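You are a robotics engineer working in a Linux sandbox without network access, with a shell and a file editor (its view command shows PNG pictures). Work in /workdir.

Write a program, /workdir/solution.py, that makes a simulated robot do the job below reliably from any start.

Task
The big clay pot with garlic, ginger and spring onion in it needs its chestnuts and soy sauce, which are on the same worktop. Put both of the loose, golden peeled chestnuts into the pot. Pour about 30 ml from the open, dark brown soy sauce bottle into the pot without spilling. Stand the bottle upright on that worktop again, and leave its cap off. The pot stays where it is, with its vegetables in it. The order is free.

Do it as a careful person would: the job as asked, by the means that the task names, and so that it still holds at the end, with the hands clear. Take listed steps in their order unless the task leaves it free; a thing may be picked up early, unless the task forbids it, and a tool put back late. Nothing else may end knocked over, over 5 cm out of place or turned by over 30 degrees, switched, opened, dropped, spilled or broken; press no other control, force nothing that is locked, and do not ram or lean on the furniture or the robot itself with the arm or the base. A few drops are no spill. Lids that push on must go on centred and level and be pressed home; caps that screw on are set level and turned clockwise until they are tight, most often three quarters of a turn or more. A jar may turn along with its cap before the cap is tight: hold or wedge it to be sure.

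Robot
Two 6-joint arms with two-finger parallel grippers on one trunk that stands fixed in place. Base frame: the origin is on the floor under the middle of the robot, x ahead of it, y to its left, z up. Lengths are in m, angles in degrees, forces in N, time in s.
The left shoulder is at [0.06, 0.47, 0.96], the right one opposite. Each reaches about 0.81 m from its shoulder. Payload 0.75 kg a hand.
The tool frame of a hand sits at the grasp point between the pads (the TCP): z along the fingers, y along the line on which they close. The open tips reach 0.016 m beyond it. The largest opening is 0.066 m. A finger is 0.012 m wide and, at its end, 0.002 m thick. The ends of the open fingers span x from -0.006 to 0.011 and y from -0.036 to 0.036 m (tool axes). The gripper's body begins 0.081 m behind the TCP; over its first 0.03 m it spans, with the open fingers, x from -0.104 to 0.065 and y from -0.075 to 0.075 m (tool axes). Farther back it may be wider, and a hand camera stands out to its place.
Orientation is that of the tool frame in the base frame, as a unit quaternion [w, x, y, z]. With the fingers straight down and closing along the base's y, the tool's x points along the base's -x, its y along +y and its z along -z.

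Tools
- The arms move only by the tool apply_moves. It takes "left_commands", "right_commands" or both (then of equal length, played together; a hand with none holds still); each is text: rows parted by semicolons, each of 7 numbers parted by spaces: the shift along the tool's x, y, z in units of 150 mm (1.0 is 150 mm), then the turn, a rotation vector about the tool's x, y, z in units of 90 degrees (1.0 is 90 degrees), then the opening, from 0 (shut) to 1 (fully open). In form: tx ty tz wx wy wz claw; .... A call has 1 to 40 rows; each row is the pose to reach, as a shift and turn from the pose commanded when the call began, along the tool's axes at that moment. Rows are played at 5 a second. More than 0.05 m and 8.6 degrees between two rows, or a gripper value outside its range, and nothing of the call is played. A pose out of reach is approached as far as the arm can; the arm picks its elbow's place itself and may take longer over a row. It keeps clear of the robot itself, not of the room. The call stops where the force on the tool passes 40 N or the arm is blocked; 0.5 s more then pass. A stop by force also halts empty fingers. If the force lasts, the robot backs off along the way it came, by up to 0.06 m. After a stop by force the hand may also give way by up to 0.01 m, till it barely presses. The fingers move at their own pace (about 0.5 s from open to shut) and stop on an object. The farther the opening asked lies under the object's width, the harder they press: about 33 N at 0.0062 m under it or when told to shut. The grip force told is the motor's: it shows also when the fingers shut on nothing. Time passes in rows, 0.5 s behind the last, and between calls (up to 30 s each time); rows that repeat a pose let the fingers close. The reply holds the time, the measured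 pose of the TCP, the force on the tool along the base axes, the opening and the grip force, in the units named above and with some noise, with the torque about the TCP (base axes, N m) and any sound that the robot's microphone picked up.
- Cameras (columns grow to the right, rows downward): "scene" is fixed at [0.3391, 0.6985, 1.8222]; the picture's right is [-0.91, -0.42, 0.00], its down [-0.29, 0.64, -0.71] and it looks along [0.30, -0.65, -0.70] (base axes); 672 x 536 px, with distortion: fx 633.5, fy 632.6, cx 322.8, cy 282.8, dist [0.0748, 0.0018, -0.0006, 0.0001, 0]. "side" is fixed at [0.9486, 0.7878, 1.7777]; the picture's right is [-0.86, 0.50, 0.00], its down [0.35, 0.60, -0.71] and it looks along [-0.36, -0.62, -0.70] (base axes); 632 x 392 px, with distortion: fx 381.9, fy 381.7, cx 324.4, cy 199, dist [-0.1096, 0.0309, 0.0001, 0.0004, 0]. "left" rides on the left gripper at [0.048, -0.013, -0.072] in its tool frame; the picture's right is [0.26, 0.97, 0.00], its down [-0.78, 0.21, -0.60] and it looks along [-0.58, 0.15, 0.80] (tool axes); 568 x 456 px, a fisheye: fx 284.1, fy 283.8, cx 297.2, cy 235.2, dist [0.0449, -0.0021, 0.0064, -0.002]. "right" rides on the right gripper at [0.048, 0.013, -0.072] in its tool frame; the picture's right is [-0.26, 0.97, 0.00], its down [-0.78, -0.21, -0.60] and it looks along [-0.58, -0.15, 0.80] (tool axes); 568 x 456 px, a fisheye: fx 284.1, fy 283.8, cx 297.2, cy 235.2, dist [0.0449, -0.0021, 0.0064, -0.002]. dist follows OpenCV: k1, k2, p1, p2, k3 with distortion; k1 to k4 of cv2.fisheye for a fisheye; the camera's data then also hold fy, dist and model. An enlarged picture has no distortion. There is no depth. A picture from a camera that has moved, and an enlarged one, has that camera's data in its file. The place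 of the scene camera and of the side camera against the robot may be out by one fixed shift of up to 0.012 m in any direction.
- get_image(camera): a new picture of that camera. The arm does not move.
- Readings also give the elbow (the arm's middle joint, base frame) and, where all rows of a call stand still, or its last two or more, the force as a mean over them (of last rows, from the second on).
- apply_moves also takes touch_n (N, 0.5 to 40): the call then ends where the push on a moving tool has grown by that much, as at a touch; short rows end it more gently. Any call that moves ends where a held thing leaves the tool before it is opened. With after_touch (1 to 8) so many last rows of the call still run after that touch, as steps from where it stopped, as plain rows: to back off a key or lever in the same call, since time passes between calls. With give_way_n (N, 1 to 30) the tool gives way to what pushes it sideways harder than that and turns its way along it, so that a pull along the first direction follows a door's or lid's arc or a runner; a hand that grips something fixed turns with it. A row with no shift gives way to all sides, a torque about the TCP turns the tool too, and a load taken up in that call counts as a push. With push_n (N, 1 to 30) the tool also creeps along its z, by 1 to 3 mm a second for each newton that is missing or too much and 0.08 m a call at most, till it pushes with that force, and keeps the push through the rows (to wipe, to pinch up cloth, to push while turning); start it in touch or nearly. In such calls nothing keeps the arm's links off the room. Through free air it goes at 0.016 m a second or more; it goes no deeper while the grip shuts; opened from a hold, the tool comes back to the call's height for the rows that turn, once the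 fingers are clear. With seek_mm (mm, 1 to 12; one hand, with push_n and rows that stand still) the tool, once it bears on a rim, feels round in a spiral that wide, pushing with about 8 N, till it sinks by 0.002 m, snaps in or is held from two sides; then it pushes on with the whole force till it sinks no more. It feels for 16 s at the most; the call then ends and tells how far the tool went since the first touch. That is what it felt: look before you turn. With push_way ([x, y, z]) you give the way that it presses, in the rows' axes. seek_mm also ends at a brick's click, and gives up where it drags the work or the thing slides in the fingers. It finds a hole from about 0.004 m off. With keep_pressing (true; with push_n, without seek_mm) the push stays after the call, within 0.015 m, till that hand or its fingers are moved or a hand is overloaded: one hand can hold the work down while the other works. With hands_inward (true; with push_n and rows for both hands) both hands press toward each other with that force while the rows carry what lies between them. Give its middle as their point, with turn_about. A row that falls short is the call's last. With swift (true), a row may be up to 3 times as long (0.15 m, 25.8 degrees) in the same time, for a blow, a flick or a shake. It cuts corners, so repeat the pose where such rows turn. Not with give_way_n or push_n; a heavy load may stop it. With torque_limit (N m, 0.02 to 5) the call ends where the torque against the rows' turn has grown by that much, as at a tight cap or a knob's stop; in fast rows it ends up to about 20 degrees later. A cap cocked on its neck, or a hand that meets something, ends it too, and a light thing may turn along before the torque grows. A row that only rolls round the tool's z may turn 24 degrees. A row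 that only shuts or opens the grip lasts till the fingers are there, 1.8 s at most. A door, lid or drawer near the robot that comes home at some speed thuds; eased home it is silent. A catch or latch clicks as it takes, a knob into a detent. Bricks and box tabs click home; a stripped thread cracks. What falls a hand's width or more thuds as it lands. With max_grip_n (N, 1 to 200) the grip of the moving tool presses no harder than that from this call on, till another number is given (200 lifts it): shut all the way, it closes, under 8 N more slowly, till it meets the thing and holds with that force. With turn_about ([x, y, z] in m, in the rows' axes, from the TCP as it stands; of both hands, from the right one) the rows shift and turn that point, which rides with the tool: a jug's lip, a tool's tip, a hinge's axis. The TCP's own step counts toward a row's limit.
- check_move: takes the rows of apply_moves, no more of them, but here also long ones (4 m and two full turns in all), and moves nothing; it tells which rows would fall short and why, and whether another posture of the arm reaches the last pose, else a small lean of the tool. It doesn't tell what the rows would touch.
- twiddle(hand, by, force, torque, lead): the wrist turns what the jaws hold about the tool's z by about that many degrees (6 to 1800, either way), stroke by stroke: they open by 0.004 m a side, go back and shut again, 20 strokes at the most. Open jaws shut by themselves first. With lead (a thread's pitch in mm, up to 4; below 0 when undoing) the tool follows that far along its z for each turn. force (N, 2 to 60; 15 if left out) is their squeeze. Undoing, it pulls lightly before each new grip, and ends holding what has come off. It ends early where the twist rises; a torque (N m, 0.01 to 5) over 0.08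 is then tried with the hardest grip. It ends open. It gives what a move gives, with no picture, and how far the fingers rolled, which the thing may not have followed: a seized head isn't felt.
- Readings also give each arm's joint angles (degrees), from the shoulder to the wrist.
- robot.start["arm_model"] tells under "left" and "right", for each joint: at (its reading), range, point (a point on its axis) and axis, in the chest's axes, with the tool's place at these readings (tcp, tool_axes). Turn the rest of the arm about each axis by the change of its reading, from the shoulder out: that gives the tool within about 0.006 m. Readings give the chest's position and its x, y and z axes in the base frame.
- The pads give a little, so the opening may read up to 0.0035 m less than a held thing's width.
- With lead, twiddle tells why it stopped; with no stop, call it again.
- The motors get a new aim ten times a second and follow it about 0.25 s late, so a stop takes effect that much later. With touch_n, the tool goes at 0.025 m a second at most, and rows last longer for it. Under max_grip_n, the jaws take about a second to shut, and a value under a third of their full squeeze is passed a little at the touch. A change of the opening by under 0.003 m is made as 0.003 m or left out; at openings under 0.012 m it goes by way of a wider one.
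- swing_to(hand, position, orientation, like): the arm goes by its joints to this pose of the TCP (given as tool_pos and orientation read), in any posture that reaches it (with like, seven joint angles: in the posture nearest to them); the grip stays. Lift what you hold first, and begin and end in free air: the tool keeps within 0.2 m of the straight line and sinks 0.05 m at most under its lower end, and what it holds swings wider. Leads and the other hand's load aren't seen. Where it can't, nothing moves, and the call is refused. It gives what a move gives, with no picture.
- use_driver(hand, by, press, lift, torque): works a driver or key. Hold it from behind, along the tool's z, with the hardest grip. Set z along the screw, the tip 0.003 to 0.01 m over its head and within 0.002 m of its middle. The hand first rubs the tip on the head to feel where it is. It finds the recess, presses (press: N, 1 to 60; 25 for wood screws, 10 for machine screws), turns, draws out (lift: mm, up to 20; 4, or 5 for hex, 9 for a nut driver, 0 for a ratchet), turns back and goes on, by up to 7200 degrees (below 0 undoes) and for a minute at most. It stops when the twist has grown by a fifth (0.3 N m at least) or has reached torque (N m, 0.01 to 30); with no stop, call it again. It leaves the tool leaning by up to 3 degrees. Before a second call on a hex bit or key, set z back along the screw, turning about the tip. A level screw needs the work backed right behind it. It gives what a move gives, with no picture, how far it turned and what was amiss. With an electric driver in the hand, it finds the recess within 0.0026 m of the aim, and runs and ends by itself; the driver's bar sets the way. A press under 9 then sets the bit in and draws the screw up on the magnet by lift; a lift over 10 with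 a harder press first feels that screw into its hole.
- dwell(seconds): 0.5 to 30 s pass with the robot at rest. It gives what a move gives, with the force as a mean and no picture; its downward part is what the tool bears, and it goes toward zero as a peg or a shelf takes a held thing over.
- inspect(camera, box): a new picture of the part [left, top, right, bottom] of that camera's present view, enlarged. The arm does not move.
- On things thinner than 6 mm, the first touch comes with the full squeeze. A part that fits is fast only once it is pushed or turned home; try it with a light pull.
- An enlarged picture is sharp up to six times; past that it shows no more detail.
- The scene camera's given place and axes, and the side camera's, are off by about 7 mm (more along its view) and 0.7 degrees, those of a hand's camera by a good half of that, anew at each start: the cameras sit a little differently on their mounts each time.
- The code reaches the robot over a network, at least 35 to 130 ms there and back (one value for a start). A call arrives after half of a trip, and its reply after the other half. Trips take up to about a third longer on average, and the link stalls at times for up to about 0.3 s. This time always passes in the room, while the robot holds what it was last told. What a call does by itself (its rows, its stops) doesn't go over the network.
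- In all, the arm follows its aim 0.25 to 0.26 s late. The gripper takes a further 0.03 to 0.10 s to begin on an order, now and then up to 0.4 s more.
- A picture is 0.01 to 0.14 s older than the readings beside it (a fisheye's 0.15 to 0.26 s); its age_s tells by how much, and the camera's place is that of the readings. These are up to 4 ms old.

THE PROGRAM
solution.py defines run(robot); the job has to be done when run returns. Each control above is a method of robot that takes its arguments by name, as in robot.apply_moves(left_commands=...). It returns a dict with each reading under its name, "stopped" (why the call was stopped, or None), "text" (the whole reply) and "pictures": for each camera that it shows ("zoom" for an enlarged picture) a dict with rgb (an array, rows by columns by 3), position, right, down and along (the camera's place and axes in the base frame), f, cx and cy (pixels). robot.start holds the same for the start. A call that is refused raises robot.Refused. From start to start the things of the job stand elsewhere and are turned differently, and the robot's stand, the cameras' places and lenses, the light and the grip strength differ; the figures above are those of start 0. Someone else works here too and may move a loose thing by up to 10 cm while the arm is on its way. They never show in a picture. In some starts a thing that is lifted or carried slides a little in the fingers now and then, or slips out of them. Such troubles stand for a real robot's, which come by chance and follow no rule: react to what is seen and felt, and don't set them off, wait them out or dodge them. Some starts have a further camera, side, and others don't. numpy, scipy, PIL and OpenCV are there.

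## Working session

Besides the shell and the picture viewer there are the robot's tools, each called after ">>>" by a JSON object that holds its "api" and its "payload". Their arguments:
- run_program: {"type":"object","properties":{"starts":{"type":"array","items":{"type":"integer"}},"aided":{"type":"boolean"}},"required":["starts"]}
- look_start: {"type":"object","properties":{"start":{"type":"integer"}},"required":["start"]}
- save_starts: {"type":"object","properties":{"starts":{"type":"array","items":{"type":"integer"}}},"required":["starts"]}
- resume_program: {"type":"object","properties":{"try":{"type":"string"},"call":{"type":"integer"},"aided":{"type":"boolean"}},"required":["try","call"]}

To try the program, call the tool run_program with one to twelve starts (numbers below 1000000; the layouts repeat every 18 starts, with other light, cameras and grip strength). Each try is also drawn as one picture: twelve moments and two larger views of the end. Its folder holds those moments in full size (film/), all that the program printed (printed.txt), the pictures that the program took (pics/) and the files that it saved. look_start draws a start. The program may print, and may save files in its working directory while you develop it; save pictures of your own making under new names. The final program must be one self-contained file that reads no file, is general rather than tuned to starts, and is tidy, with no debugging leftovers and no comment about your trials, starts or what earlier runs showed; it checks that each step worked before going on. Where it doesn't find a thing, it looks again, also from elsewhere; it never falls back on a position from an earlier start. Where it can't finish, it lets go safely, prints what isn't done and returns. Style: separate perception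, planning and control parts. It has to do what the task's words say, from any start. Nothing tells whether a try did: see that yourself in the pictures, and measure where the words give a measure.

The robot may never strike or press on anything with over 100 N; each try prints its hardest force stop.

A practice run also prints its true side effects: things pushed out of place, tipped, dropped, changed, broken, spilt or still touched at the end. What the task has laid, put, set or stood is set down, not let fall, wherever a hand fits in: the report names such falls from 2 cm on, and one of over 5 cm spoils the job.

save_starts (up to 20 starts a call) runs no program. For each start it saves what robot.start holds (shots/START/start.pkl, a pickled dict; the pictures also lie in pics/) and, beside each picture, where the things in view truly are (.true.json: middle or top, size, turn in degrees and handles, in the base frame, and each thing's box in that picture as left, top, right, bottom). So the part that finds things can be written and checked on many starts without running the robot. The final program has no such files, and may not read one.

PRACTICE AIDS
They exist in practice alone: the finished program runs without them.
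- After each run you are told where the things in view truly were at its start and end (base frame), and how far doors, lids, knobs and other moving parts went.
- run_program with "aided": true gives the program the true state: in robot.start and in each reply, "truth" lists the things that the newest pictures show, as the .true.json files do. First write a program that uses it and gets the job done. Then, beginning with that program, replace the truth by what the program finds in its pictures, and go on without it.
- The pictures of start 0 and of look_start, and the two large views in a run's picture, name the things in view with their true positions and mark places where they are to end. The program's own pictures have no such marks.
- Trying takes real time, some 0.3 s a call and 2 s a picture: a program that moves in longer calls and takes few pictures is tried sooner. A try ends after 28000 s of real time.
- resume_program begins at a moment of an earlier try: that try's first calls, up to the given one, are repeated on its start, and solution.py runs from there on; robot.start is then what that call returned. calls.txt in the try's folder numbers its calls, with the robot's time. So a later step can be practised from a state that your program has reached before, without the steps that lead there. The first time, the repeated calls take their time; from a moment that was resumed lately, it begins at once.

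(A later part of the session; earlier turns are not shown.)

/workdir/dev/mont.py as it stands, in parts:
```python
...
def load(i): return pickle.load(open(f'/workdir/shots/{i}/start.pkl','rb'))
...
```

```bash
cd /workdir && ls dev runs && cat dev/base.py && cat dev/x2.py
```

```text
dev:
base.py
bfit.py
cat.py
m0.png
m1.png
m2.png
mont.py
nut.py
ov.py
potcal.py
prof.pkl
prof.py
t.py
tr.py
v.png
v2.png
x1.py
x2.py

runs:
002_start0
003_start0
003_start4
004_start0
005_start0
006_start0
007_start0
008_start0
008_start4
import numpy as np, cv2, pickle, json
from scipy.spatial.transform import Rotation as Rot

def quat_to_R(q): return Rot.from_quat([q[1],q[2],q[3],q[0]]).as_matrix()
def R_to_quat(R):
    x,y,z,w=Rot.from_matrix(R).as_quat(); return [float(w),float(x),float(y),float(z)]
def tool_R(yaw,pitch,roll=0.):
    """pitch: degrees below horizontal"""
    R0=np.array([[0,0,1.],[0,1,0],[-1,0,0]])
    return Rot.from_euler('ZYX',[yaw,pitch,roll],degrees=True).as_matrix()@R0
class Cam:
    def __init__(s,p):
        s.rgb=p.get('rgb'); s.pos=np.array(p['position'],float)
        s.R=np.stack([p['right'],p['down'],p['along']],1).astype(float)
        s.K=np.array([[p['f'],0,p['cx']],[0,p.get('fy',p['f']),p['cy']],[0,0,1.]])
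        s.dist=np.array(p.get('dist',[0,0,0,0,0]),float); s.fish=p.get('model')=='fisheye'
    def project(s,P):
        P=np.asarray(P,float); c=(P.reshape(-1,3)-s.pos)@s.R
        if s.fish:
            r=np.hypot(c[:,0],c[:,1])+1e-12; th=np.arctan2(r,c[:,2]); k=s.dist
            d=th*(1+k[0]*th**2+k[1]*th**4+k[2]*th**6+k[3]*th**8)
            x,y=c[:,0]*d/r,c[:,1]*d/r
        else:
            x,y=c[:,0]/c[:,2],c[:,1]/c[:,2]; k1,k2,p1,p2,k3=s.dist; r2=x*x+y*y
            g=1+k1*r2+k2*r2**2+k3*r2**3
            x,y=x*g+2*p1*x*y+p2*(r2+2*x*x),y*g+p1*(r2+2*y*y)+2*p2*x*y
        return np.stack([x*s.K[0,0]+s.K[0,2],y*s.K[1,1]+s.K[1,2]],1).reshape(P.shape[:-1]+(2,))
    def rays(s,uv):
        uv=np.asarray(uv,float); u=uv.reshape(-1,1,2)
        n=(cv2.fisheye.undistortPoints(u,s.K,s.dist) if s.fish else cv2.undistortPoints(u,s.K,s.dist)).reshape(-1,2)
        d=np.c_[n,np.ones(len(n))]@s.R.T
        return (d/np.linalg.norm(d,axis=1,keepdims=True)).reshape(uv.shape[:-1]+(3,))
class Arm:
    def __init__(s,robot,side):
        s.robot=robot; s.side=side; s.take(robot.start); s.p,s.R=s.mp.copy(),s.mR.copy(); s.claw=1. if robot.start[side+'_grip_width']>0.064 else 0.
    def take(s,r):
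        s.r=r; s.mp=np.array(r[s.side+'_tool_pos']); s.mR=quat_to_R(r[s.side+'_orientation']); return r
    def rows(s,poses,**kw):
        out=[]
        for p,R,c in poses:
            t=s.R.T@(p-s.p)/0.15; w=Rot.from_matrix(s.R.T@R).as_rotvec()/(np.pi/2)
            out.append(' '.join('%.5f'%v for v in [*t,*w,c]))
        r=s.robot.apply_moves(**{s.side+'_commands':';'.join(out)},**kw)
        s.take(r); s.p,s.R,s.claw=poses[-1]
        if r['stopped']: print('STOP',r['stopped']); s.p,s.R=s.mp.copy(),s.mR.copy()
        return r
    def go(s,p=None,R=None,claw=None,step=0.025,turn=6,hold=1,**kw):
        p=s.p if p is None else np.array(p,float); R=s.R if R is None else R; claw=s.claw if claw is None else claw
        w=Rot.from_matrix(s.R.T@R).as_rotvec()
        n=max(1,int(np.ceil(max(np.linalg.norm(p-s.p)/step,np.degrees(np.linalg.norm(w))/turn))))
        poses=[(s.p+(p-s.p)*k/n,s.R@Rot.from_rotvec(w*k/n).as_matrix(),claw) for k in range(1,n+1)]
        poses+=[poses[-1]]*hold
        for i in range(0,len(poses),40):
            r=s.rows(poses[i:i+40],**kw)
            if r['stopped']: break
        return r
    def swing(s,p,R,like=None):
        kw={'like':like} if like is not None else {}
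        r=s.robot.swing_to(hand=s.side,position=[float(v) for v in p],orientation=R_to_quat(R),**kw)
        s.take(r); s.p,s.R=np.array(p,float),R; return r
    def show(s,tag=''):
        r=s.r; e=np.degrees(Rot.from_matrix(s.R.T@s.mR).as_rotvec())
        print(tag,'t',r['t'],'pos',s.mp,'err mm',np.round((s.mp-s.p)*1000,1),'deg',np.round(e,1),'F',r[s.side+'_contact_force'],'T',r[s.side+'_wrist_torque'],'w',r[s.side+'_grip_width'],r[s.side+'_gripper_force'],'q',r[s.side+'_joint angles'])
def thing(r,name):
    return [t for t in r['truth'] if t['name']==name]
def loadpic(f):
    p=json.load(open(f[:-4]+'.json')); p['rgb']=cv2.imread(f)[...,::-1].copy(); return Cam(p)
def zoom(robot,camera,cam,pts,pad=4):
    uv=cam.project(np.array(pts)); h,w=cam.rgb.shape[:2]
    lo=np.clip(uv.min(0)-pad,0,[w-8,h-8]); hi=np.clip(uv.max(0)+pad,lo+8,[w,h])
    return robot.inspect(camera=camera,box=[int(lo[0]),int(lo[1]),int(hi[0]),int(hi[1])])
def ik(side,p,R,flip=None):
    sg=1 if side=='right' else -1
    w=np.array(p)-R[:,2]*0.2-[0.06,-0.47*sg,0.96]
    psi=np.arctan2(w[1],w[0]); r=np.hypot(w[0],w[1]); d=np.hypot(r,w[2]); a=np.hypot(.06,.3); b=.3; off=np.arctan2(.06,.3)
    if d>a+b: return None
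    bend=np.arccos((d*d-a*a-b*b)/(2*a*b)); up=np.arctan2(r,w[2])-np.arctan2(b*np.sin(bend),a+b*np.cos(bend))
    q2=up-off; q4=bend+off
    F=Rot.from_euler('ZY',[psi,q2+q4]).as_matrix()
    import warnings
    with warnings.catch_warnings():
        warnings.simplefilter('ignore'); e=Rot.from_matrix(F.T@R).as_euler('ZYZ',degrees=True)
    sols=[e,np.array([(e[0]+360)%360-180,-e[1],(e[2]+360)%360-180])]
    e=min(sols,key=lambda e:abs(e[0])) if flip is None else sols[flip]
    return np.round([sg*np.degrees(psi),np.degrees(q2),0,np.degrees(q4),sg*e[0],e[1],sg*e[2]],1).tolist()
def fk(side,q):
    sg=1 if side=='right' else -1
    q=np.radians(q); Z=Rot.from_euler('z',sg*q[0]).as_matrix()
    A=Z@Rot.from_euler('y',q[1]).as_matrix(); F=Z@Rot.from_euler('y',q[1]+q[3]).as_matrix()
    R=F@Rot.from_euler('ZYZ',[sg*q[4],q[5],sg*q[6]]).as_matrix()
    return np.array([0.06,-0.47*sg,0.96])+A@[0.06,0,0.3]+F[:,2]*0.3+R[:,2]*0.2,R
def azim(side,p): return np.degrees(np.arctan2(p[1]-(0.47 if side=='left' else -0.47),p[0]-0.06))
def hv(a): return np.array([np.cos(np.radians(a)),np.sin(np.radians(a)),0])
SH={'left':np.array([.06,.47,.96]),'right':np.array([.06,-.47,.96])}
def steep(side,p,top=70,lim=0.585):
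    for pitch in range(top,9,-1):
        R=tool_R(azim(side,p),pitch)
        if np.linalg.norm(p-R[:,2]*.2-SH[side])<lim: break
    return R
def blob_near(cam,p):
    bs=[b for b in golden_blobs(cam) if b['solid']>.85 and b['warm']>.45 and 0.008<b['semi'][1]*np.linalg.norm(p-cam.pos)<0.028]
    return max(bs,key=lambda b:b['ray']@unit(p-cam.pos))
def pick(robot,A,p):
    R=steep(A.side,p+UP*.03); A.bias=np.zeros(3); off=R@np.array([0.003,0,0.009]); obs=[]
    A.go(p-R[:,2]*0.13+UP*0.05,R,claw=1,step=.04,turn=8)
    for d in (0.11,0.06,0.03,0.0):
        settle(A,p-off-R[:,2]*d,R); A.show('d %.2f'%d)
        cam=Cam(robot.get_image(camera=A.side)['pictures'][A.side]); b=blob_near(cam,p); obs.append((cam.pos,b['ray'],b['semi']))
        p=cam.pos+b['ray']*(p[2]-cam.pos[2])/b['ray'][2]
        if len(obs)>1:
            (c0,r0,s0),(c1,r1,s1)=obs[0],obs[-1]; k=s1[1]/s0[1]; D=min(np.roots([k*k-1,-2*(c1-c0)@r1,-(c1-c0)@(c1-c0)]),key=lambda v:abs(v-.1))
            t=np.linalg.lstsq(np.c_[r0,-r1],c1-c0,rcond=None)[0]
            print('  by size',(c1+r1*D).round(4),'size',(2*s1*D*1000).round(1),'by rays',(c1+r1*t[1]).round(4))
            p=c1+r1*D
        print('  p',p.round(4),'tool',(A.mR.T@(p-A.mp)*1000).round(1))
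    A.go(claw=0,hold=4,max_grip_n=6); A.show('shut')
    A.go(A.p-R[:,2]*0.03+UP*0.14); A.show('up')
    r=robot.get_image(camera=A.side); print(thing(r,'peeled chestnut'))
def run(robot):
    s=robot.start
    pot=np.array(thing(s,'clay pot')[0]['centre']); nuts=[np.array(t['centre']) for t in thing(s,'peeled chestnut')]
    A=Arm(robot,'left'); az=azim('left',pot); far=np.linalg.norm((pot-SH['left'])[:2])>0.76
    for k,p in enumerate(nuts):
        pick(robot,A,p)
        back,z=(((0.115,0.995),(0.06,1.02)) if far else ((0.0,0.945),(0.03,0.97)))[k]
        q=pot-hv(az)*back; q[2]=z; R=steep('left',q,lim=0.6)
        hi=q-hv(az)*0.05; hi[2]=1.1
        A.go(hi,steep('left',hi,lim=0.59)); robot.get_image(camera='left')
        A.go(q+UP*0.04-hv(az)*0.015,R); robot.get_image(camera='left')
        r=A.go(q,R,step=0.005,touch_n=15); A.show('in')
        r=zoom(robot,'scene',Cam(s['pictures']['scene']),[pot+[x,y,zz] for x in(-.14,.14) for y in (-.14,.14) for zz in(-.05,.05)]); print(thing(r,'peeled chestnut'))
        A.go(claw=.8,hold=3)
        r=robot.get_image(camera='left'); print(thing(r,'peeled chestnut'))
        A.go(hi,steep('left',hi,lim=0.59))
```

```bash
cd /workdir && cat dev/bfit.py dev/nut.py dev/tr.py dev/cat.py; ls runs/008*; cat runs/008_start4/printed.txt | head -80
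```

```text
UP=np.array([0,0,1.])
def unit(v): return v/np.linalg.norm(v,axis=-1,keepdims=True)
PROF=np.array([[.027,.004],[.027,.108],[.0256,.1163],[.0129,.1533],[.0129,.186]])
def bottle_outline(base,axis,C):
    d=C-base; h=d@axis; e1=d-h*axis; D=np.linalg.norm(e1); e1/=D; e2=np.cross(axis,e1)
    P=[];T=[]
    for (ra,za),(rb,zb),n in zip(PROF[:-1],PROF[1:],(36,3,16,12)):
        t=(np.arange(n)+.5)/n; r=ra+(rb-ra)*t; z=za+(zb-za)*t; s=(rb-ra)/(zb-za)
        c=np.clip((r+s*(h-z))/D,-1,1)
        for sg in (-1,1):
            u=c[:,None]*e1+sg*np.sqrt(1-c*c)[:,None]*e2
            P.append(base+r[:,None]*u+z[:,None]*axis); T.append(u*s+axis)
    def arc(r,z,a0,a1,n):
        a=np.radians(np.linspace(a0,a1,n))[:,None]
        P.append(base+r*(np.cos(a)*e1+np.sin(a)*e2)+z*axis); T.append(-np.sin(a)*e1+np.cos(a)*e2)
    arc(.0265,0.001,-70,70,24)
    for z in (.0289,.0874,.0986): arc(.0273,z,-50,50,12)
    arc(.0129,.188,-60,60,6); arc(.0129,.188,120,240,6)
    return np.vstack(P),np.vstack(T)
def sample(img,uv):
    uv=np.asarray(uv,np.float32); sh=uv.shape[:-1]; q=uv.reshape(-1,2); n=len(q); w=1024
    q=np.pad(q,((0,-n%w),(0,0))).reshape(-1,w,2)
    o=cv2.remap(img,q,None,cv2.INTER_LINEAR,borderMode=cv2.BORDER_CONSTANT)
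    return o.reshape((-1,)+img.shape[2:])[:n].reshape(sh+img.shape[2:])
class Edges:
    def __init__(s,cam,blur=1.2,level=0.05):
        s.cam=cam; s.level=level
        L=cv2.GaussianBlur(np.log(cam.rgb.astype(np.float32)+10),(0,0),blur)
        gx=cv2.Sobel(L,-1,1,0,ksize=1)/2; gy=cv2.Sobel(L,-1,0,1,ksize=1)/2
        s.J=np.dstack([(gx*gx).sum(2),(gx*gy).sum(2),(gy*gy).sum(2)])
    def normals(s,P,T):
        uv=s.cam.project(P); t=unit(s.cam.project(P+T*1e-4)-uv); return uv,np.stack([-t[...,1],t[...,0]],-1)
    def strength(s,uv,n):
        J=sample(s.J,uv); g=J[...,0]*n[...,0]**2+2*J[...,1]*n[...,0]*n[...,1]+J[...,2]*n[...,1]**2
        e=np.maximum(g-4*(J[...,0]+J[...,2]-g),0); return e/(e+s.level**2),e
    def nearest(s,P,T,sig):
        uv,n=s.normals(P,T); o=np.arange(-int(2.5*sig)-2,int(2.5*sig)+2.5,0.5)
        st,e=s.strength(uv[:,None]+n[:,None]*o[None,:,None],n[:,None])
        peak=np.zeros_like(st); peak[:,1:-1]=(e[:,1:-1]>=e[:,2:])&(e[:,1:-1]>e[:,:-2])
        w=st*peak*np.exp(-o**2/2/sig**2); W=w.sum(1)
        return uv+n*((w*o).sum(1)/(W+1e-9))[:,None],n,W/(W+0.3)
def fit_bottle(E,base,axis,sigs=(6,5,4,3,2,1.5,1),lean=0.1):
    a0=axis.copy(); e1=unit(np.cross(a0,[.3,.8,.1])); e2=np.cross(a0,e1); mid=base+a0*.09
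    def pose(x):
        a=unit(a0+x[3]*e1+x[4]*e2); return mid+x[:3]-a*.09,a
    x=np.zeros(5)
    for sig in sigs:
        for it in range(2):
            P,T=bottle_outline(*pose(x),E.cam.pos); q,n,w=E.nearest(P,T,sig); uv=E.cam.project(P)
            J=np.stack([((E.cam.project(bottle_outline(*pose(x+d),E.cam.pos)[0])-uv)*n).sum(1)/1e-4 for d in np.eye(5)*1e-4],1)
            r=((q-uv)*n).sum(1); w=w/(1+(r/sig)**2)/sig**2
            pr=np.diag(1/np.array([.02,.02,.02,lean,lean])**2)
            x=x+np.linalg.solve(J.T@(J*w[:,None])+pr,J.T@(w*r)-pr@x)
    base,axis=pose(x); return base,axis,E.strength(*E.normals(*bottle_outline(base,axis,E.cam.pos)))[0].mean()
def search_bottle(E,base,axis,span,step,depth=(0,),keep=3):
    v=unit(base+axis*.09-E.cam.pos); a=unit(np.cross(v,axis)); b=np.cross(a,v)
    P,T=bottle_outline(base,axis,E.cam.pos); g=np.arange(-span,span+1e-9,step)
    D=np.array([i*a+j*b+k*v for i in g for j in g for k in depth])
    sc=E.strength(*E.normals(P[None]+D[:,None],T[None]))[0].mean(1)
    out=[]
    for _ in range(keep):
        k=sc.argmax(); out.append(fit_bottle(E,base+D[k],axis,(4,3,2,1.5,1))); sc[np.linalg.norm(D-D[k],axis=1)<0.012]=0
    return max(out,key=lambda o:o[2])
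def settle(A,p,R,n=3,tol=0.002):
    r=A.go(p+A.bias,R)
    for k in range(n):
        e=p-A.mp; w=Rot.from_matrix(R@A.mR.T).as_rotvec()
        if np.linalg.norm(e)<tol: break
        r=A.go(A.p+e*0.9,Rot.from_rotvec(w*0.8).as_matrix()@A.R)
    A.bias=(A.p-p)*0.0
    return r
def grip_R(axis,yaw,pitch):
    Q=Rot.align_vectors([axis],[UP])[0].as_matrix(); return Q@tool_R(yaw,pitch)
def level_scores(cam,base,axis):
    d=cam.pos-base; hc=d@axis; e1=unit(d-hc*axis); e2=np.cross(axis,e1)
    L=cv2.GaussianBlur(np.log(cam.rgb.astype(np.float32).sum(2)/3+5),(0,0),0.8)
    hs=np.arange(0.025,0.112,0.0002); a=np.radians(np.linspace(120,240,49))[:,None]
    ring=0.0255*(np.cos(a)*e1+np.sin(a)*e2)
    P=base+ring[None]+hs[:,None,None]*axis
    ray=unit(cam.pos-P); flat=ray-(ray@axis)[...,None]*axis
    t=-2*(flat*ring).sum(-1)/(flat*flat).sum(-1)*1.035
    seen=hs[:,None]+t*(ray@axis)>0.1005
    def at(dz): return sample(L,cam.project(P+axis*dz))
    c=(at(0.0008)+at(0.0016))/2-(at(-0.0008)+at(-0.0016))/2
    sc=(np.tanh(c/0.7)*seen).sum(1)/np.maximum(seen.sum(1),25)
    return hs,sc
TOP=0.91
def onplane(c,uv,z):
    d=c.rays(uv); return c.pos+d*((z-c.pos[2])/np.minimum(d[...,2],-1e-3))[...,None]
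def colours(cam):
    f=cv2.GaussianBlur(cam.rgb.astype(np.float32),(0,0),0.8)+4
    warm=np.log(f[...,0]/f[...,2]); red=np.log(f[...,0]/f[...,1]); g=f.mean(2)
    pale=(g>np.percentile(g,70))&(g<245); pale&=warm<np.percentile(warm[pale],60)
    return warm-np.median(warm[pale]),red-np.median(red[pale]),g/np.median(g[pale])
def golden_blobs(cam):
    warm,red,g=colours(cam)
    m=cv2.morphologyEx(((warm>0.33)&(g>0.3)&(red>0.04)).astype(np.uint8),cv2.MORPH_OPEN,np.ones((3,3),np.uint8))
    out=[]; H,W=m.shape
    for c in cv2.findContours(m,cv2.RETR_EXTERNAL,cv2.CHAIN_APPROX_NONE)[0]:
        if len(c)<12: continue
        hull=cv2.convexHull(c); x,y,w,h=cv2.boundingRect(c)
        if x<1 or y<1 or x+w>=W or y+h>=H: continue
        mask=np.zeros_like(m); cv2.fillConvexPoly(mask,hull,1); v,u=np.nonzero(mask)
        d=cam.rays(np.c_[u,v]); ray=unit(d.mean(0)); ev=np.linalg.eigvalsh(np.cov(d.T))[1:]; semi=2*np.sqrt(ev)
        ring=cv2.dilate(mask,np.ones((9,9),np.uint8))-cv2.dilate(mask,np.ones((5,5),np.uint8))
        out.append(dict(ray=ray,semi=semi,uv=np.array([u.mean(),v.mean()]),solid=m[v,u].mean(),warm=np.median(warm[v,u]),red=np.median(red[v,u]),g=np.median(g[v,u]),ring=np.median(g[ring>0]),ringw=np.median(warm[ring>0])))
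    return out
def find_nuts(cam):
    out=[]
    for b in golden_blobs(cam):
        if b['ray'][2]>-0.2: continue
        D=(TOP+0.012-cam.pos[2])/b['ray'][2]; b['p']=cam.pos+D*b['ray']; b['size']=2*b['semi']*D
        if 0.015<b['size'][0] and b['size'][1]<0.055: out.append(b)
    return out
import json,glob
def truth(i):
    out=[]
    for f in sorted(glob.glob(f'/workdir/shots/{i}/pics/*.true.json')):
        for t in json.load(open(f))['things']:
            k=(t['name'],tuple(t.get('centre',t.get('top'))))
            if k not in [(o['name'],tuple(o.get('centre',o.get('top')))) for o in out]: out.append(t)
    return out
if __name__=='__main__':
    for i in range(18):
        print('---',i)
        for t in sorted(truth(i),key=lambda t:t['name']):
            if 'knob' in t['name'] or 'dial' in t['name'] or 'burner' in t['name']: continue
            print('  ',t['name'],t.get('centre',t.get('top')),t.get('size'),t.get('yaw'),t.get('foot_top_z',''),t.get('handles',''))
import sys,cv2,numpy as np
# cat.py out height cols files...
out,h,cols=sys.argv[1],int(sys.argv[2]),int(sys.argv[3])
g=1.0
fs=sys.argv[4:]
if fs[0].startswith('g='): g=float(fs[0][2:]); fs=fs[1:]
ims=[]
for f in fs:
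    im=cv2.imread(f); im=cv2.resize(im,(round(im.shape[1]*h/im.shape[0]),h),interpolation=cv2.INTER_AREA if im.shape[0]>h else cv2.INTER_CUBIC)
    im=(255*(im/255.)**g).astype(np.uint8)
    import os
    if os.environ.get("FLIP"): im=im[::-1,::-1].copy()
    p=f.split('/'); cv2.putText(im,(p[-3][:12]+' ' if len(p)>2 else '')+p[-1][:-4],(4,14),0,0.45,(0,255,255),1); ims.append(im)
rows=[np.hstack(ims[i:i+cols]) for i in range(0,len(ims),cols)]
W=max(r.shape[1] for r in rows)
cv2.imwrite(out,np.vstack([np.pad(r,((0,0),(0,W-r.shape[1]),(0,0))) for r in rows]))
runs/008_start0:
calls.txt
film
film.png
pics
printed.txt
solution.py

runs/008_start4:
calls.txt
film
film.png
pics
printed.txt
solution.py
d 0.11 t 4.6 pos [0.5385 0.3395 1.0332] err mm [0.9 0.8 2.1] deg [-0.5  0.2 -0.2] F [4.0, -0.5, 7.5] T [0.16, 0.47, 0.04] w 0.0659 0.0 q [15.3, 13.7, 0.0, 79.3, -0.3, 67.2, 0.2]
  p [0.5689 0.3274 0.921 ] tool [  7.6  -4.1 116.5]
d 0.06 t 6.9 pos [0.5498 0.3331 0.9872] err mm [1.9 0.2 4. ] deg [-0.3 -0.2  0. ] F [4.2, -0.6, 6.8] T [0.06, 0.48, 0.0] w 0.0659 0.0 q [15.8, 17.1, 0.0, 83.4, -0.4, 59.4, 0.6]
  by size [0.5716 0.3271 0.9172] size [36.8 37.2] by rays [0.5695 0.3273 0.92  ]
  p [0.5716 0.3271 0.9172] tool [ 2.8 -0.3 73.5]
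d 0.03 t 8.2 pos [0.5615 0.3297 0.9561] err mm [ 0.  -0.1  1.2] deg [-0.2  0.3  0.1] F [-4.3, 0.6, 3.1] T [0.09, 0.46, 0.04] w 0.0659 0.1 q [15.8, 20.9, 0.0, 83.5, -0.4, 55.9, 0.6]
  by size [0.5718 0.3269 0.917 ] size [36.9 37.2] by rays [0.5705 0.327  0.9184]
  p [0.5718 0.3269 0.917 ] tool [ 3.2 -0.2 40.4]
d 0.00 t 12.4 pos [0.5723 0.327  0.9284] err mm [ 2.1 -0.   7.9] deg [-0.4 -0.4  0.3] F [7.2, -2.7, 15.3] T [0.7, 0.5, 0.18] w 0.0659 0.1 q [15.7, 24.3, 0.0, 83.8, -0.3, 51.6, 0.5]
  by size [0.5711 0.3271 0.9189] size [36.4 36.8] by rays [0.569  0.3273 0.9207]
  p [0.5711 0.3271 0.9189] tool [ 4.4 -0.2  8.5]
shut t 18.9 pos [0.5742 0.3326 0.9285] err mm [4.  5.6 8. ] deg [-0.5 -0.8  0.1] F [6.2, 1.1, 12.3] T [0.34, 0.47, -0.07] w 0.0506 3.5 q [15.0, 24.1, 0.0, 84.2, -0.2, 51.1, 0.0]
up t 21.1 pos [0.5642 0.3282 1.0699] err mm [  3.9  -1.5 -18.7] deg [-0.3  2.1  0.1] F [2.6, -0.3, -4.1] T [-0.04, -0.08, -0.04] w 0.0259 0.0 q [15.7, 21.6, 0.0, 60.2, 0.1, 80.4, 0.5]
[{'name': 'peeled chestnut', 'centre': [0.575, 0.329, 0.921], 'size': [0.035, 0.038, 0.024], 'yaw': 51.0, 'tilt': 10, 'foot_top_z': [0.906, 0.937]}, {'name': 'peeled chestnut', 'centre': [0.658, 0.301, 0.921], 'size': [0.03, 0.031, 0.024], 'yaw': -107.0, 'tilt': 11, 'foot_top_z': [0.905, 0.936]}]
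in t 28.8 pos [0.6194 0.0228 0.939 ] err mm [-0.6  2.8 -6. ] deg [-0.5  1.   0.3] F [-18.6, 14.8, 0.1] T [0.29, 0.41, 0.0] w 0.0 5.7 q [38.8, 58.2, 0.0, 27.6, -0.6, 53.4, 0.0]
[{'name': 'peeled chestnut', 'centre': [0.575, 0.329, 0.921], 'size': [0.035, 0.038, 0.024], 'yaw': 51.0, 'tilt': 10, 'foot_top_z': [0.906, 0.937]}, {'name': 'peeled chestnut', 'centre': [0.658, 0.301, 0.921], 'size': [0.03, 0.031, 0.024], 'yaw': -107.0, 'tilt': 11, 'foot_top_z': [0.905, 0.936]}]
[{'name': 'peeled chestnut', 'centre': [0.575, 0.329, 0.921], 'size': [0.035, 0.038, 0.024], 'yaw': 51.0, 'tilt': 10, 'foot_top_z': [0.906, 0.937]}, {'name': 'peeled chestnut', 'centre': [0.658, 0.301, 0.921], 'size': [0.03, 0.031, 0.024], 'yaw': -107.0, 'tilt': 11, 'foot_top_z': [0.905, 0.936]}]
d 0.11 t 40.1 pos [0.622  0.3113 1.0366] err mm [  4.7   1.  -20.5] deg [-0.4  2.3 -0.1] F [28.3, -6.7, 8.2] T [0.06, 0.31, -0.03] w 0.0659 0.1 q [15.8, 34.6, 0.0, 45.6, 0.0, 79.7, 0.0]
  p [0.6519 0.3007 0.921 ] tool [ 10.2  -2.1 119.4]
d 0.06 t 42.5 pos [0.6328 0.3055 0.9867] err mm [1.5 0.9 1.9] deg [ 0.1 -0.  -0.1] F [5.8, -1.9, 7.1] T [0.03, 0.49, -0.04] w 0.0659 0.0 q [16.0, 36.9, 0.0, 51.1, 0.0, 72.0, 0.3]
  by size [0.6518 0.3007 0.9201] size [29.3 31.1] by rays [0.6552 0.3003 0.9156]
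  p [0.6518 0.3007 0.9201] tool [ 4.4  0.7 69.3]
d 0.03 t 43.8 pos [0.6412 0.3031 0.9589] err mm [-0.4 -0.5  1.1] deg [ 0.   0.2 -0. ] F [0.1, -0.6, 5.5] T [0.14, 0.46, 0.03] w 0.0659 0.2 q [16.0, 39.6, 0.0, 51.6, 0.0, 69.0, 0.3]
  by size [0.6526 0.3004 0.9191] size [29.2 31.4] by rays [0.6543 0.3002 0.9172]
  p [0.6526 0.3004 0.9191] tool [ 2.5  0.5 41.5]
d 0.00 t 46.1 pos [0.6536 0.301  0.9283] err mm [-1.8  1.3 -0.4] deg [-0.2  0.8 -0.3] F [-27.7, 8.6, -2.0] T [-0.01, 0.1, 0.06] w 0.0659 0.1 q [16.0, 43.7, 0.0, 50.0, -0.4, 66.6, 0.5]
  by size [0.6518 0.3005 0.9205] size [29.  31.1] by rays [0.6528 0.3004 0.9196]
  p [0.6518 0.3005 0.9205] tool [ 4.2 -1.   6.8]
shut t 50.2 pos [0.6555 0.3007 0.9283] err mm [ 0.1  1.  -0.4] deg [-0.1  0.3  0.1] F [-15.3, 4.5, 0.4] T [-0.15, -0.39, 0.0] w 0.0294 3.5 q [15.9, 43.8, 0.0, 49.9, -0.2, 66.0, 0.1]
up t 51.8 pos [0.6483 0.3026 1.0371] err mm [  2.8   0.1 -59.8] deg [-0.2  0.8 -0. ] F [-12.4, 4.1, -4.3] T [-0.1, -0.3, -0.01] w 0.0294 3.9 q [16.0, 50.5, 0.0, 15.9, -0.2, 93.9, 0.0]
[{'name': 'peeled chestnut', 'centre': [0.575, 0.329, 0.921], 'size': [0.035, 0.038, 0.024], 'yaw': 51.0, 'tilt': 10, 'foot_top_z': [0.906, 0.937]}, {'name': 'peeled chestnut', 'centre': [0.651, 0.303, 1.03], 'size': [0.03, 0.031, 0.024], 'yaw': -107.0, 'tilt': 11, 'foot_top_z': [1.015, 1.045]}]
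STOP stopped in row 5 (left hand): the force on the tool passed its limit at 40 N (the readings are from after the stop); the commanded pose is now the measured one
STOP stopped in row 3 (left hand): the force on the tool changed by as much as was asked; the commanded pose now lies on the row's line, as far along as the tool got
in t 57.5 pos [0.5891 0.0595 1.008 ] err mm [0. 0. 0.] deg [0. 0. 0.] F [15.2, -12.2, 7.4] T [0.34, 0.38, -0.02] w 0.0294 5.2 q [38.0, 42.0, 0.0, 44.2, -0.8, 55.0, 0.0]
[{'name': 'peeled chestnut', 'centre': [0.575, 0.329, 0.921], 'size': [0.035, 0.038, 0.024], 'yaw': 51.0, 'tilt': 10, 'foot_top_z': [0.906, 0.937]}, {'name': 'peeled chestnut', 'centre': [0.595, 0.058, 1.001], 'size': [0.03, 0.031, 0.024], 'yaw': -129.0, 'tilt': 30, 'foot_top_z': [0.983, 1.02]}]
[{'name': 'peeled chestnut', 'centre': [0.575, 0.329, 0.921], 'size': [0.035, 0.038, 0.024], 'yaw': 51.0, 'tilt': 10, 'foot_top_z': [0.906, 0.937]}, {'name': 'peeled chestnut', 'centre': [0.789, 0.015, 0.921], 'size': [0.03, 0.031, 0.024], 'yaw': 41.0, 'tilt': 168, 'foot_top_z': [0.905, 0.937]}]
```

```bash
cd /workdir && ls runs/008_start4/pics | grep png | tr '\n' ' '; cat dev/x1.py; FLIP=1 python3 dev/cat.py dev/v.png 380 3 $(ls runs/008_start4/pics/*left.png | sed -n '2p;5p;6p;7p;8p;9p')
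```

```text
000_left.png 000_right.png 000_scene.png 000_side.png 004_left.png 008_left.png 010_left.png 016_left.png 020_left.png 023_left.png 025_left.png 027_zoom.png 030_left.png 038_left.png 042_left.png 044_left.png 047_left.png 051_left.png 053_left.png 056_left.png 058_zoom.png 060_left.png def grab(robot,A,b):
    yaw=np.degrees(np.arctan2(b[1]+0.47,b[0]-0.06))
    f=tool_R(yaw,0)[:,2]; base=b-UP*.094; axis=UP.copy(); A.bias=np.zeros(3)
    A.go(b-f*0.13+UP*0.14,tool_R(yaw,65),step=0.04,turn=8)
    cam=Cam(robot.get_image(camera='right')['pictures']['right'])
    base,axis,q=search_bottle(Edges(cam),base,axis,0.03,0.002,(-.015,0,.015)); print('fit',base.round(4),axis.round(3),q)
    level_pic(robot,cam,base,axis)
    A.go(b-f*0.13+UP*0.04,tool_R(yaw,35),step=0.03,turn=8)
    for pitch,back in ((15,0.075),(15,0.045),(15,-0.005)):
        yaw=azim('right',base-tool_R(yaw,0)[:,2]*back)
        R=grip_R(axis,yaw,pitch); R=Rot.from_euler('z',yaw-np.degrees(np.arctan2(R[1,2],R[0,2])),degrees=True).as_matrix()@R; fw=grip_R(axis,yaw,0)[:,2]
        settle(A,base+axis*0.078-fw*back,R); A.show('app')
        cam=Cam(robot.get_image(camera='right')['pictures']['right'])
        if back>0: base,axis,q=search_bottle(Edges(cam),base,axis,0.012,0.0015,(-.008,0,.008))
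        else: base,axis,q=fit_bottle(Edges(cam),base,axis)
        print('fit',base.round(4),axis.round(3),q,'tool',(A.mR.T@(base+axis*.078-A.mp)*1000).round(1))
    A.go(claw=0,hold=3); A.show('shut')
    return yaw,base,axis
def level_pic(robot,cam,base,axis):
    s=unit(np.cross(axis,base-cam.pos))
    return zoom(robot,'right',cam,[base+axis*z+s*y for z in (-.02,.2) for y in (-.035,.035)])

def azim(side,p): return np.degrees(np.arctan2(p[1]-(0.47 if side=='left' else -0.47),p[0]-0.06))
def hv(a): return np.array([np.cos(np.radians(a)),np.sin(np.radians(a)),0])
def run(robot):
    s=robot.start
    b=np.array(thing(s,'soy sauce bottle')[0]['centre']); pot=np.array(thing(s,'clay pot')[0]['centre'])
    A=Arm(robot,'right'); L=Arm(robot,'left')
    yaw,base,axis=grab(robot,A,b)
    p0,R0=A.p.copy(),A.R.copy()
    ax=A.mR.T@axis; mouth=A.mR.T@(base+axis*.188-A.mp)
    A.go(A.p+UP*0.06,step=0.015); A.show('lift')
    A.take(robot.dwell(seconds=1)); A.show('dwell')
    A.go(p0+UP*0.2,tool_R(azim('right',p0),30),step=0.015); A.show('lift')
    for k in range(3): A.take(robot.dwell(seconds=1)); A.show('dwell')
    r=robot.get_image(camera='right'); print(thing(r,'soy sauce bottle'))
    az=azim('right',pot); lip=pot-hv(az)*0.04; lip[2]=1.10; y2=az-30
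    R=tool_R(y2,18,-88); p=lip-R@mouth
    print(ik('right',p+UP*.04,R))
    A.go(p+UP*0.09,tool_R(y2,18,-20),step=0.015); A.show('over')
    A.go(p+UP*0.04,tool_R(y2,18,-70),step=0.015); A.show('over')
    for k in range(2): A.go(A.p+(p-A.mp)*.8); A.show('corr')
    c=lip+hv(150)*0.2+UP*0.08; RL=tool_R(-30,45)
    L.go(c-RL@[.048,-.013,-.072],RL,step=.04,turn=8); L.show('left')
    cam=Cam(robot.get_image(camera='left')['pictures']['left'])
    box=[lip+[x,y,z] for x in (-.03,.03) for y in (-.04,.03) for z in (-.07,.03)]
    for roll in np.r_[-78,-82,np.arange(-83,-91.1,-0.5)]:
        A.go(None,tool_R(y2,18,roll),turn=2,hold=0); A.show('roll %.1f'%roll)
        r=zoom(robot,'left',cam,box); t=thing(r,'soy sauce bottle')[0]
        print('   tilt read %.2f'%np.degrees(np.arccos((A.mR@ax)[2])),t['tilt'],t['foot_top_z'])
    for k in range(4):
        A.take(robot.dwell(seconds=2)); A.show('dwell'); r=zoom(robot,'left',cam,box)
    robot.get_image(camera='left'); robot.get_image(camera='right')
    A.go(None,tool_R(y2,18,-70),turn=8); zoom(robot,'left',cam,box)
    A.go(p+UP*0.09,tool_R(y2,18,-20),step=0.015); robot.get_image(camera='left')
    A.go(p0+UP*0.2,tool_R(azim('right',p0),30),step=0.015)
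    A.go(p0+UP*0.05,R0,step=0.015); A.show('down'); A.go(p0,step=0.005); A.show('down')
    A.go(claw=1,hold=3); f=tool_R(yaw,0)[:,2]
    A.go(p0-f*0.08,step=0.015); A.go(b-f*0.13+UP*0.14,tool_R(yaw,65),step=0.04,turn=8)
    cam=Cam(robot.get_image(camera='right')['pictures']['right'])
    base,axis,q=search_bottle(Edges(cam),b-UP*.094,UP,0.03,0.002,(-.015,0,.015)); print('fit',base.round(4),axis.round(3),q)
    level_pic(robot,cam,base,axis)
    sc=Cam(s['pictures']['scene'])
    zoom(robot,'scene',sc,[pot+[x,y,zz] for x in(-.1,.1) for y in (-.1,.1) for zz in(-.05,.0)])
```

View /workdir/dev/v.png

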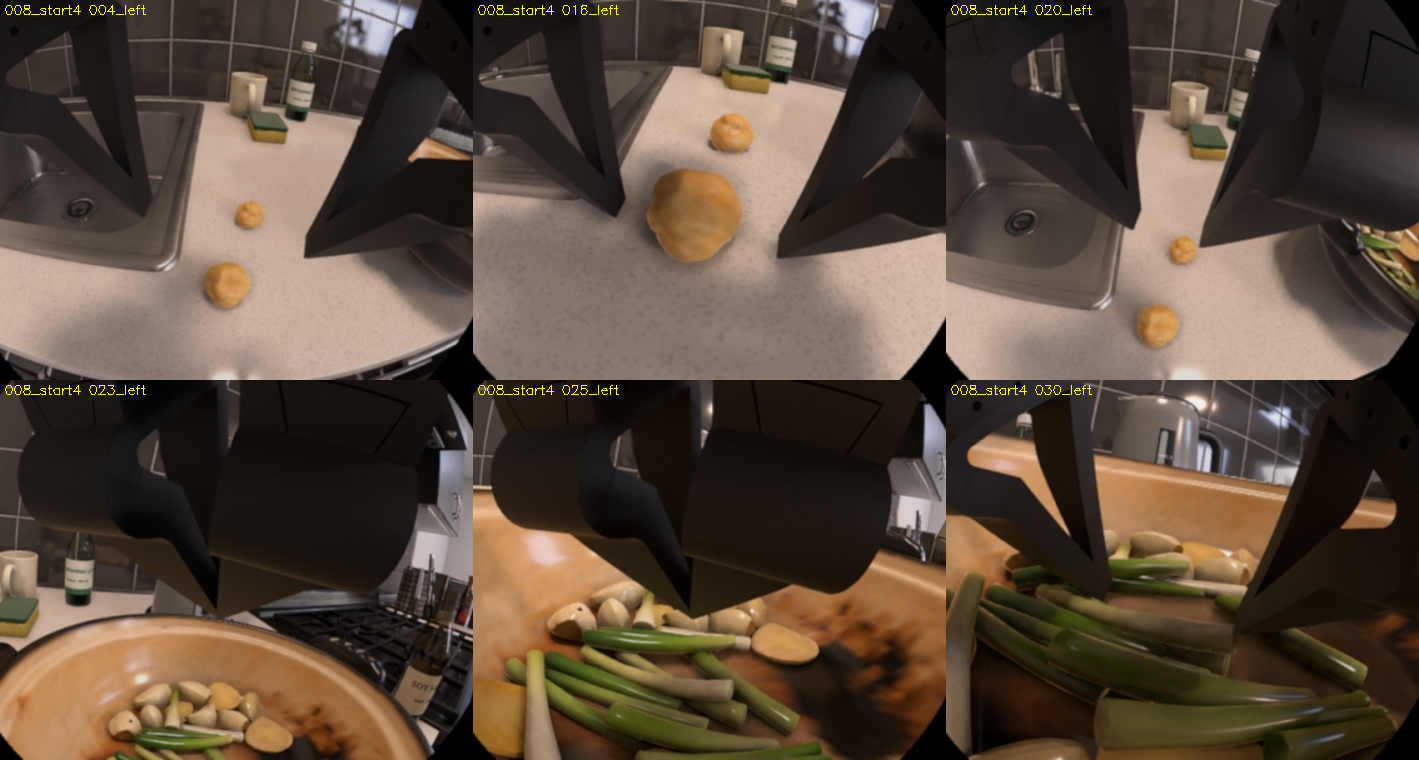

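```bash
cd /workdir && python3 dev/cat.py dev/v.png 330 4 shots/{0,1,3,5,8,11,14,17}/pics/000_scene.png && ls shots/*/pics/000_side.png | wc -l; cat dev/potcal.py; python3 -c "
import pickle
s=pickle.load(open('shots/0/start.pkl','rb')); print(s.keys()); print(s['arm_model']['left'])"
```

```text
18
import sys,glob,time
exec(open('dev/base.py').read()+open('dev/bfit.py').read())
sys.path.insert(0,'dev'); from tr import truth
from scipy.optimize import least_squares
from scipy import ndimage as ndi
def warm(rgb):
    f=cv2.GaussianBlur(rgb.astype(np.float32),(0,0),0.8)+4
    return np.log(f[...,0]/f[...,2]),f
def onplane(c,uv,z):
    d=c.rays(uv); return c.pos+d*((z-c.pos[2])/d[...,2])[...,None]
data=[]
for i in range(17):
    s=pickle.load(open(f'shots/{i}/start.pkl','rb')); pot=[t for t in truth(i) if t['name']=='clay pot'][0]
    for n in ('scene','side'):
        c=Cam(s['pictures'][n]); w,f=warm(c.rgb); g=f.mean(2)
        m=(w>0.55)&(g>45); lab,k=ndi.label(ndi.binary_closing(m,iterations=1))
        u=c.project(np.array([*pot['centre'][:2],1.0])).astype(int); sub=lab[max(0,u[1]-60):u[1]+60,max(0,u[0]-60):u[0]+60]; b=np.bincount(sub.ravel()); b[0]=0
        m=(lab==b.argmax()).astype(np.uint8); cs=max(cv2.findContours(m,cv2.RETR_EXTERNAL,cv2.CHAIN_APPROX_NONE)[0],key=len)[:,0]
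        h=cv2.convexHull(cs)[:,0].astype(float)
        data.append((i,n,c,h,np.array(pot['centre']),np.radians(pot['yaw'])))
def res(x):
    out=[]
    for i,n,c,h,p,y in data:
        o=np.array([[np.cos(y),-np.sin(y)],[np.sin(y),np.cos(y)]])@x[2:4]
        out.append((np.linalg.norm(onplane(c,h,x[0])[:,:2]-p[:2]-o,axis=1)-x[1])/np.sqrt(len(h)))
    return np.concatenate(out)
r=least_squares(res,[1.0,.14,0,0],loss='cauchy',f_scale=0.003); print(r.x)
for i,n,c,h,p,y in data:
    q=onplane(c,h,r.x[0])[:,:2]; rr=least_squares(lambda x:np.linalg.norm(q-x[:2],axis=1)-x[2],[*p[:2],.14],loss='cauchy',f_scale=0.002)
    print(i,n,((rr.x[:2]-p[:2])*1000).round(),(rr.x[2]*1000).round(1),end=' | ')
dict_keys(['stopped', 'text', 't', 'left_tool_pos', 'left_orientation', 'left_contact_force', 'left_wrist_torque', 'left_grip_width', 'left_gripper_force', 'left_joint angles', 'left_elbow', 'right_tool_pos', 'right_orientation', 'right_contact_force', 'right_wrist_torque', 'right_grip_width', 'right_gripper_force', 'right_joint angles', 'right_elbow', 'chest position', 'chest axes', 'pictures', 'arm_model'])
{'at': [-0.1, -19.25, 0.0, 90.79, 0.04, 108.91, -0.21], 'range': [[-175.0, 175.0], [-104.0, 70.0], [0.0, 0.0], [2.0, 178.0], [-175.0, 175.0], [-105.0, 126.0], [-175.0, 175.0]], 'point': [[0.06, 0.47, -0.048], [0.06, 0.47, 0.0], [0.06, 0.47, 0.0], [0.0173, 0.4699, 0.3029], [0.207, 0.4703, 0.3662], [0.3019, 0.4704, 0.3979], [0.301, 0.4704, 0.2931]], 'axis': [[0.0, 0.0, -1.0], [-0.0017, 1.0, 0.0], [0.0, 0.0, 0.0], [-0.0017, 1.0, 0.0], [-0.9485, -0.0016, -0.3167], [-0.0015, 1.0, -0.0006], [0.0079, 0.0006, 1.0]], 'slides': [False, False, False, False, False, False, False], 'tcp': [0.3004, 0.4703, 0.1981], 'tool_axes': [[-1.0, 0.0013, 0.0071], [0.0013, 1.0, -0.0006], [-0.0071, -0.0006,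 -1.0]]}
```

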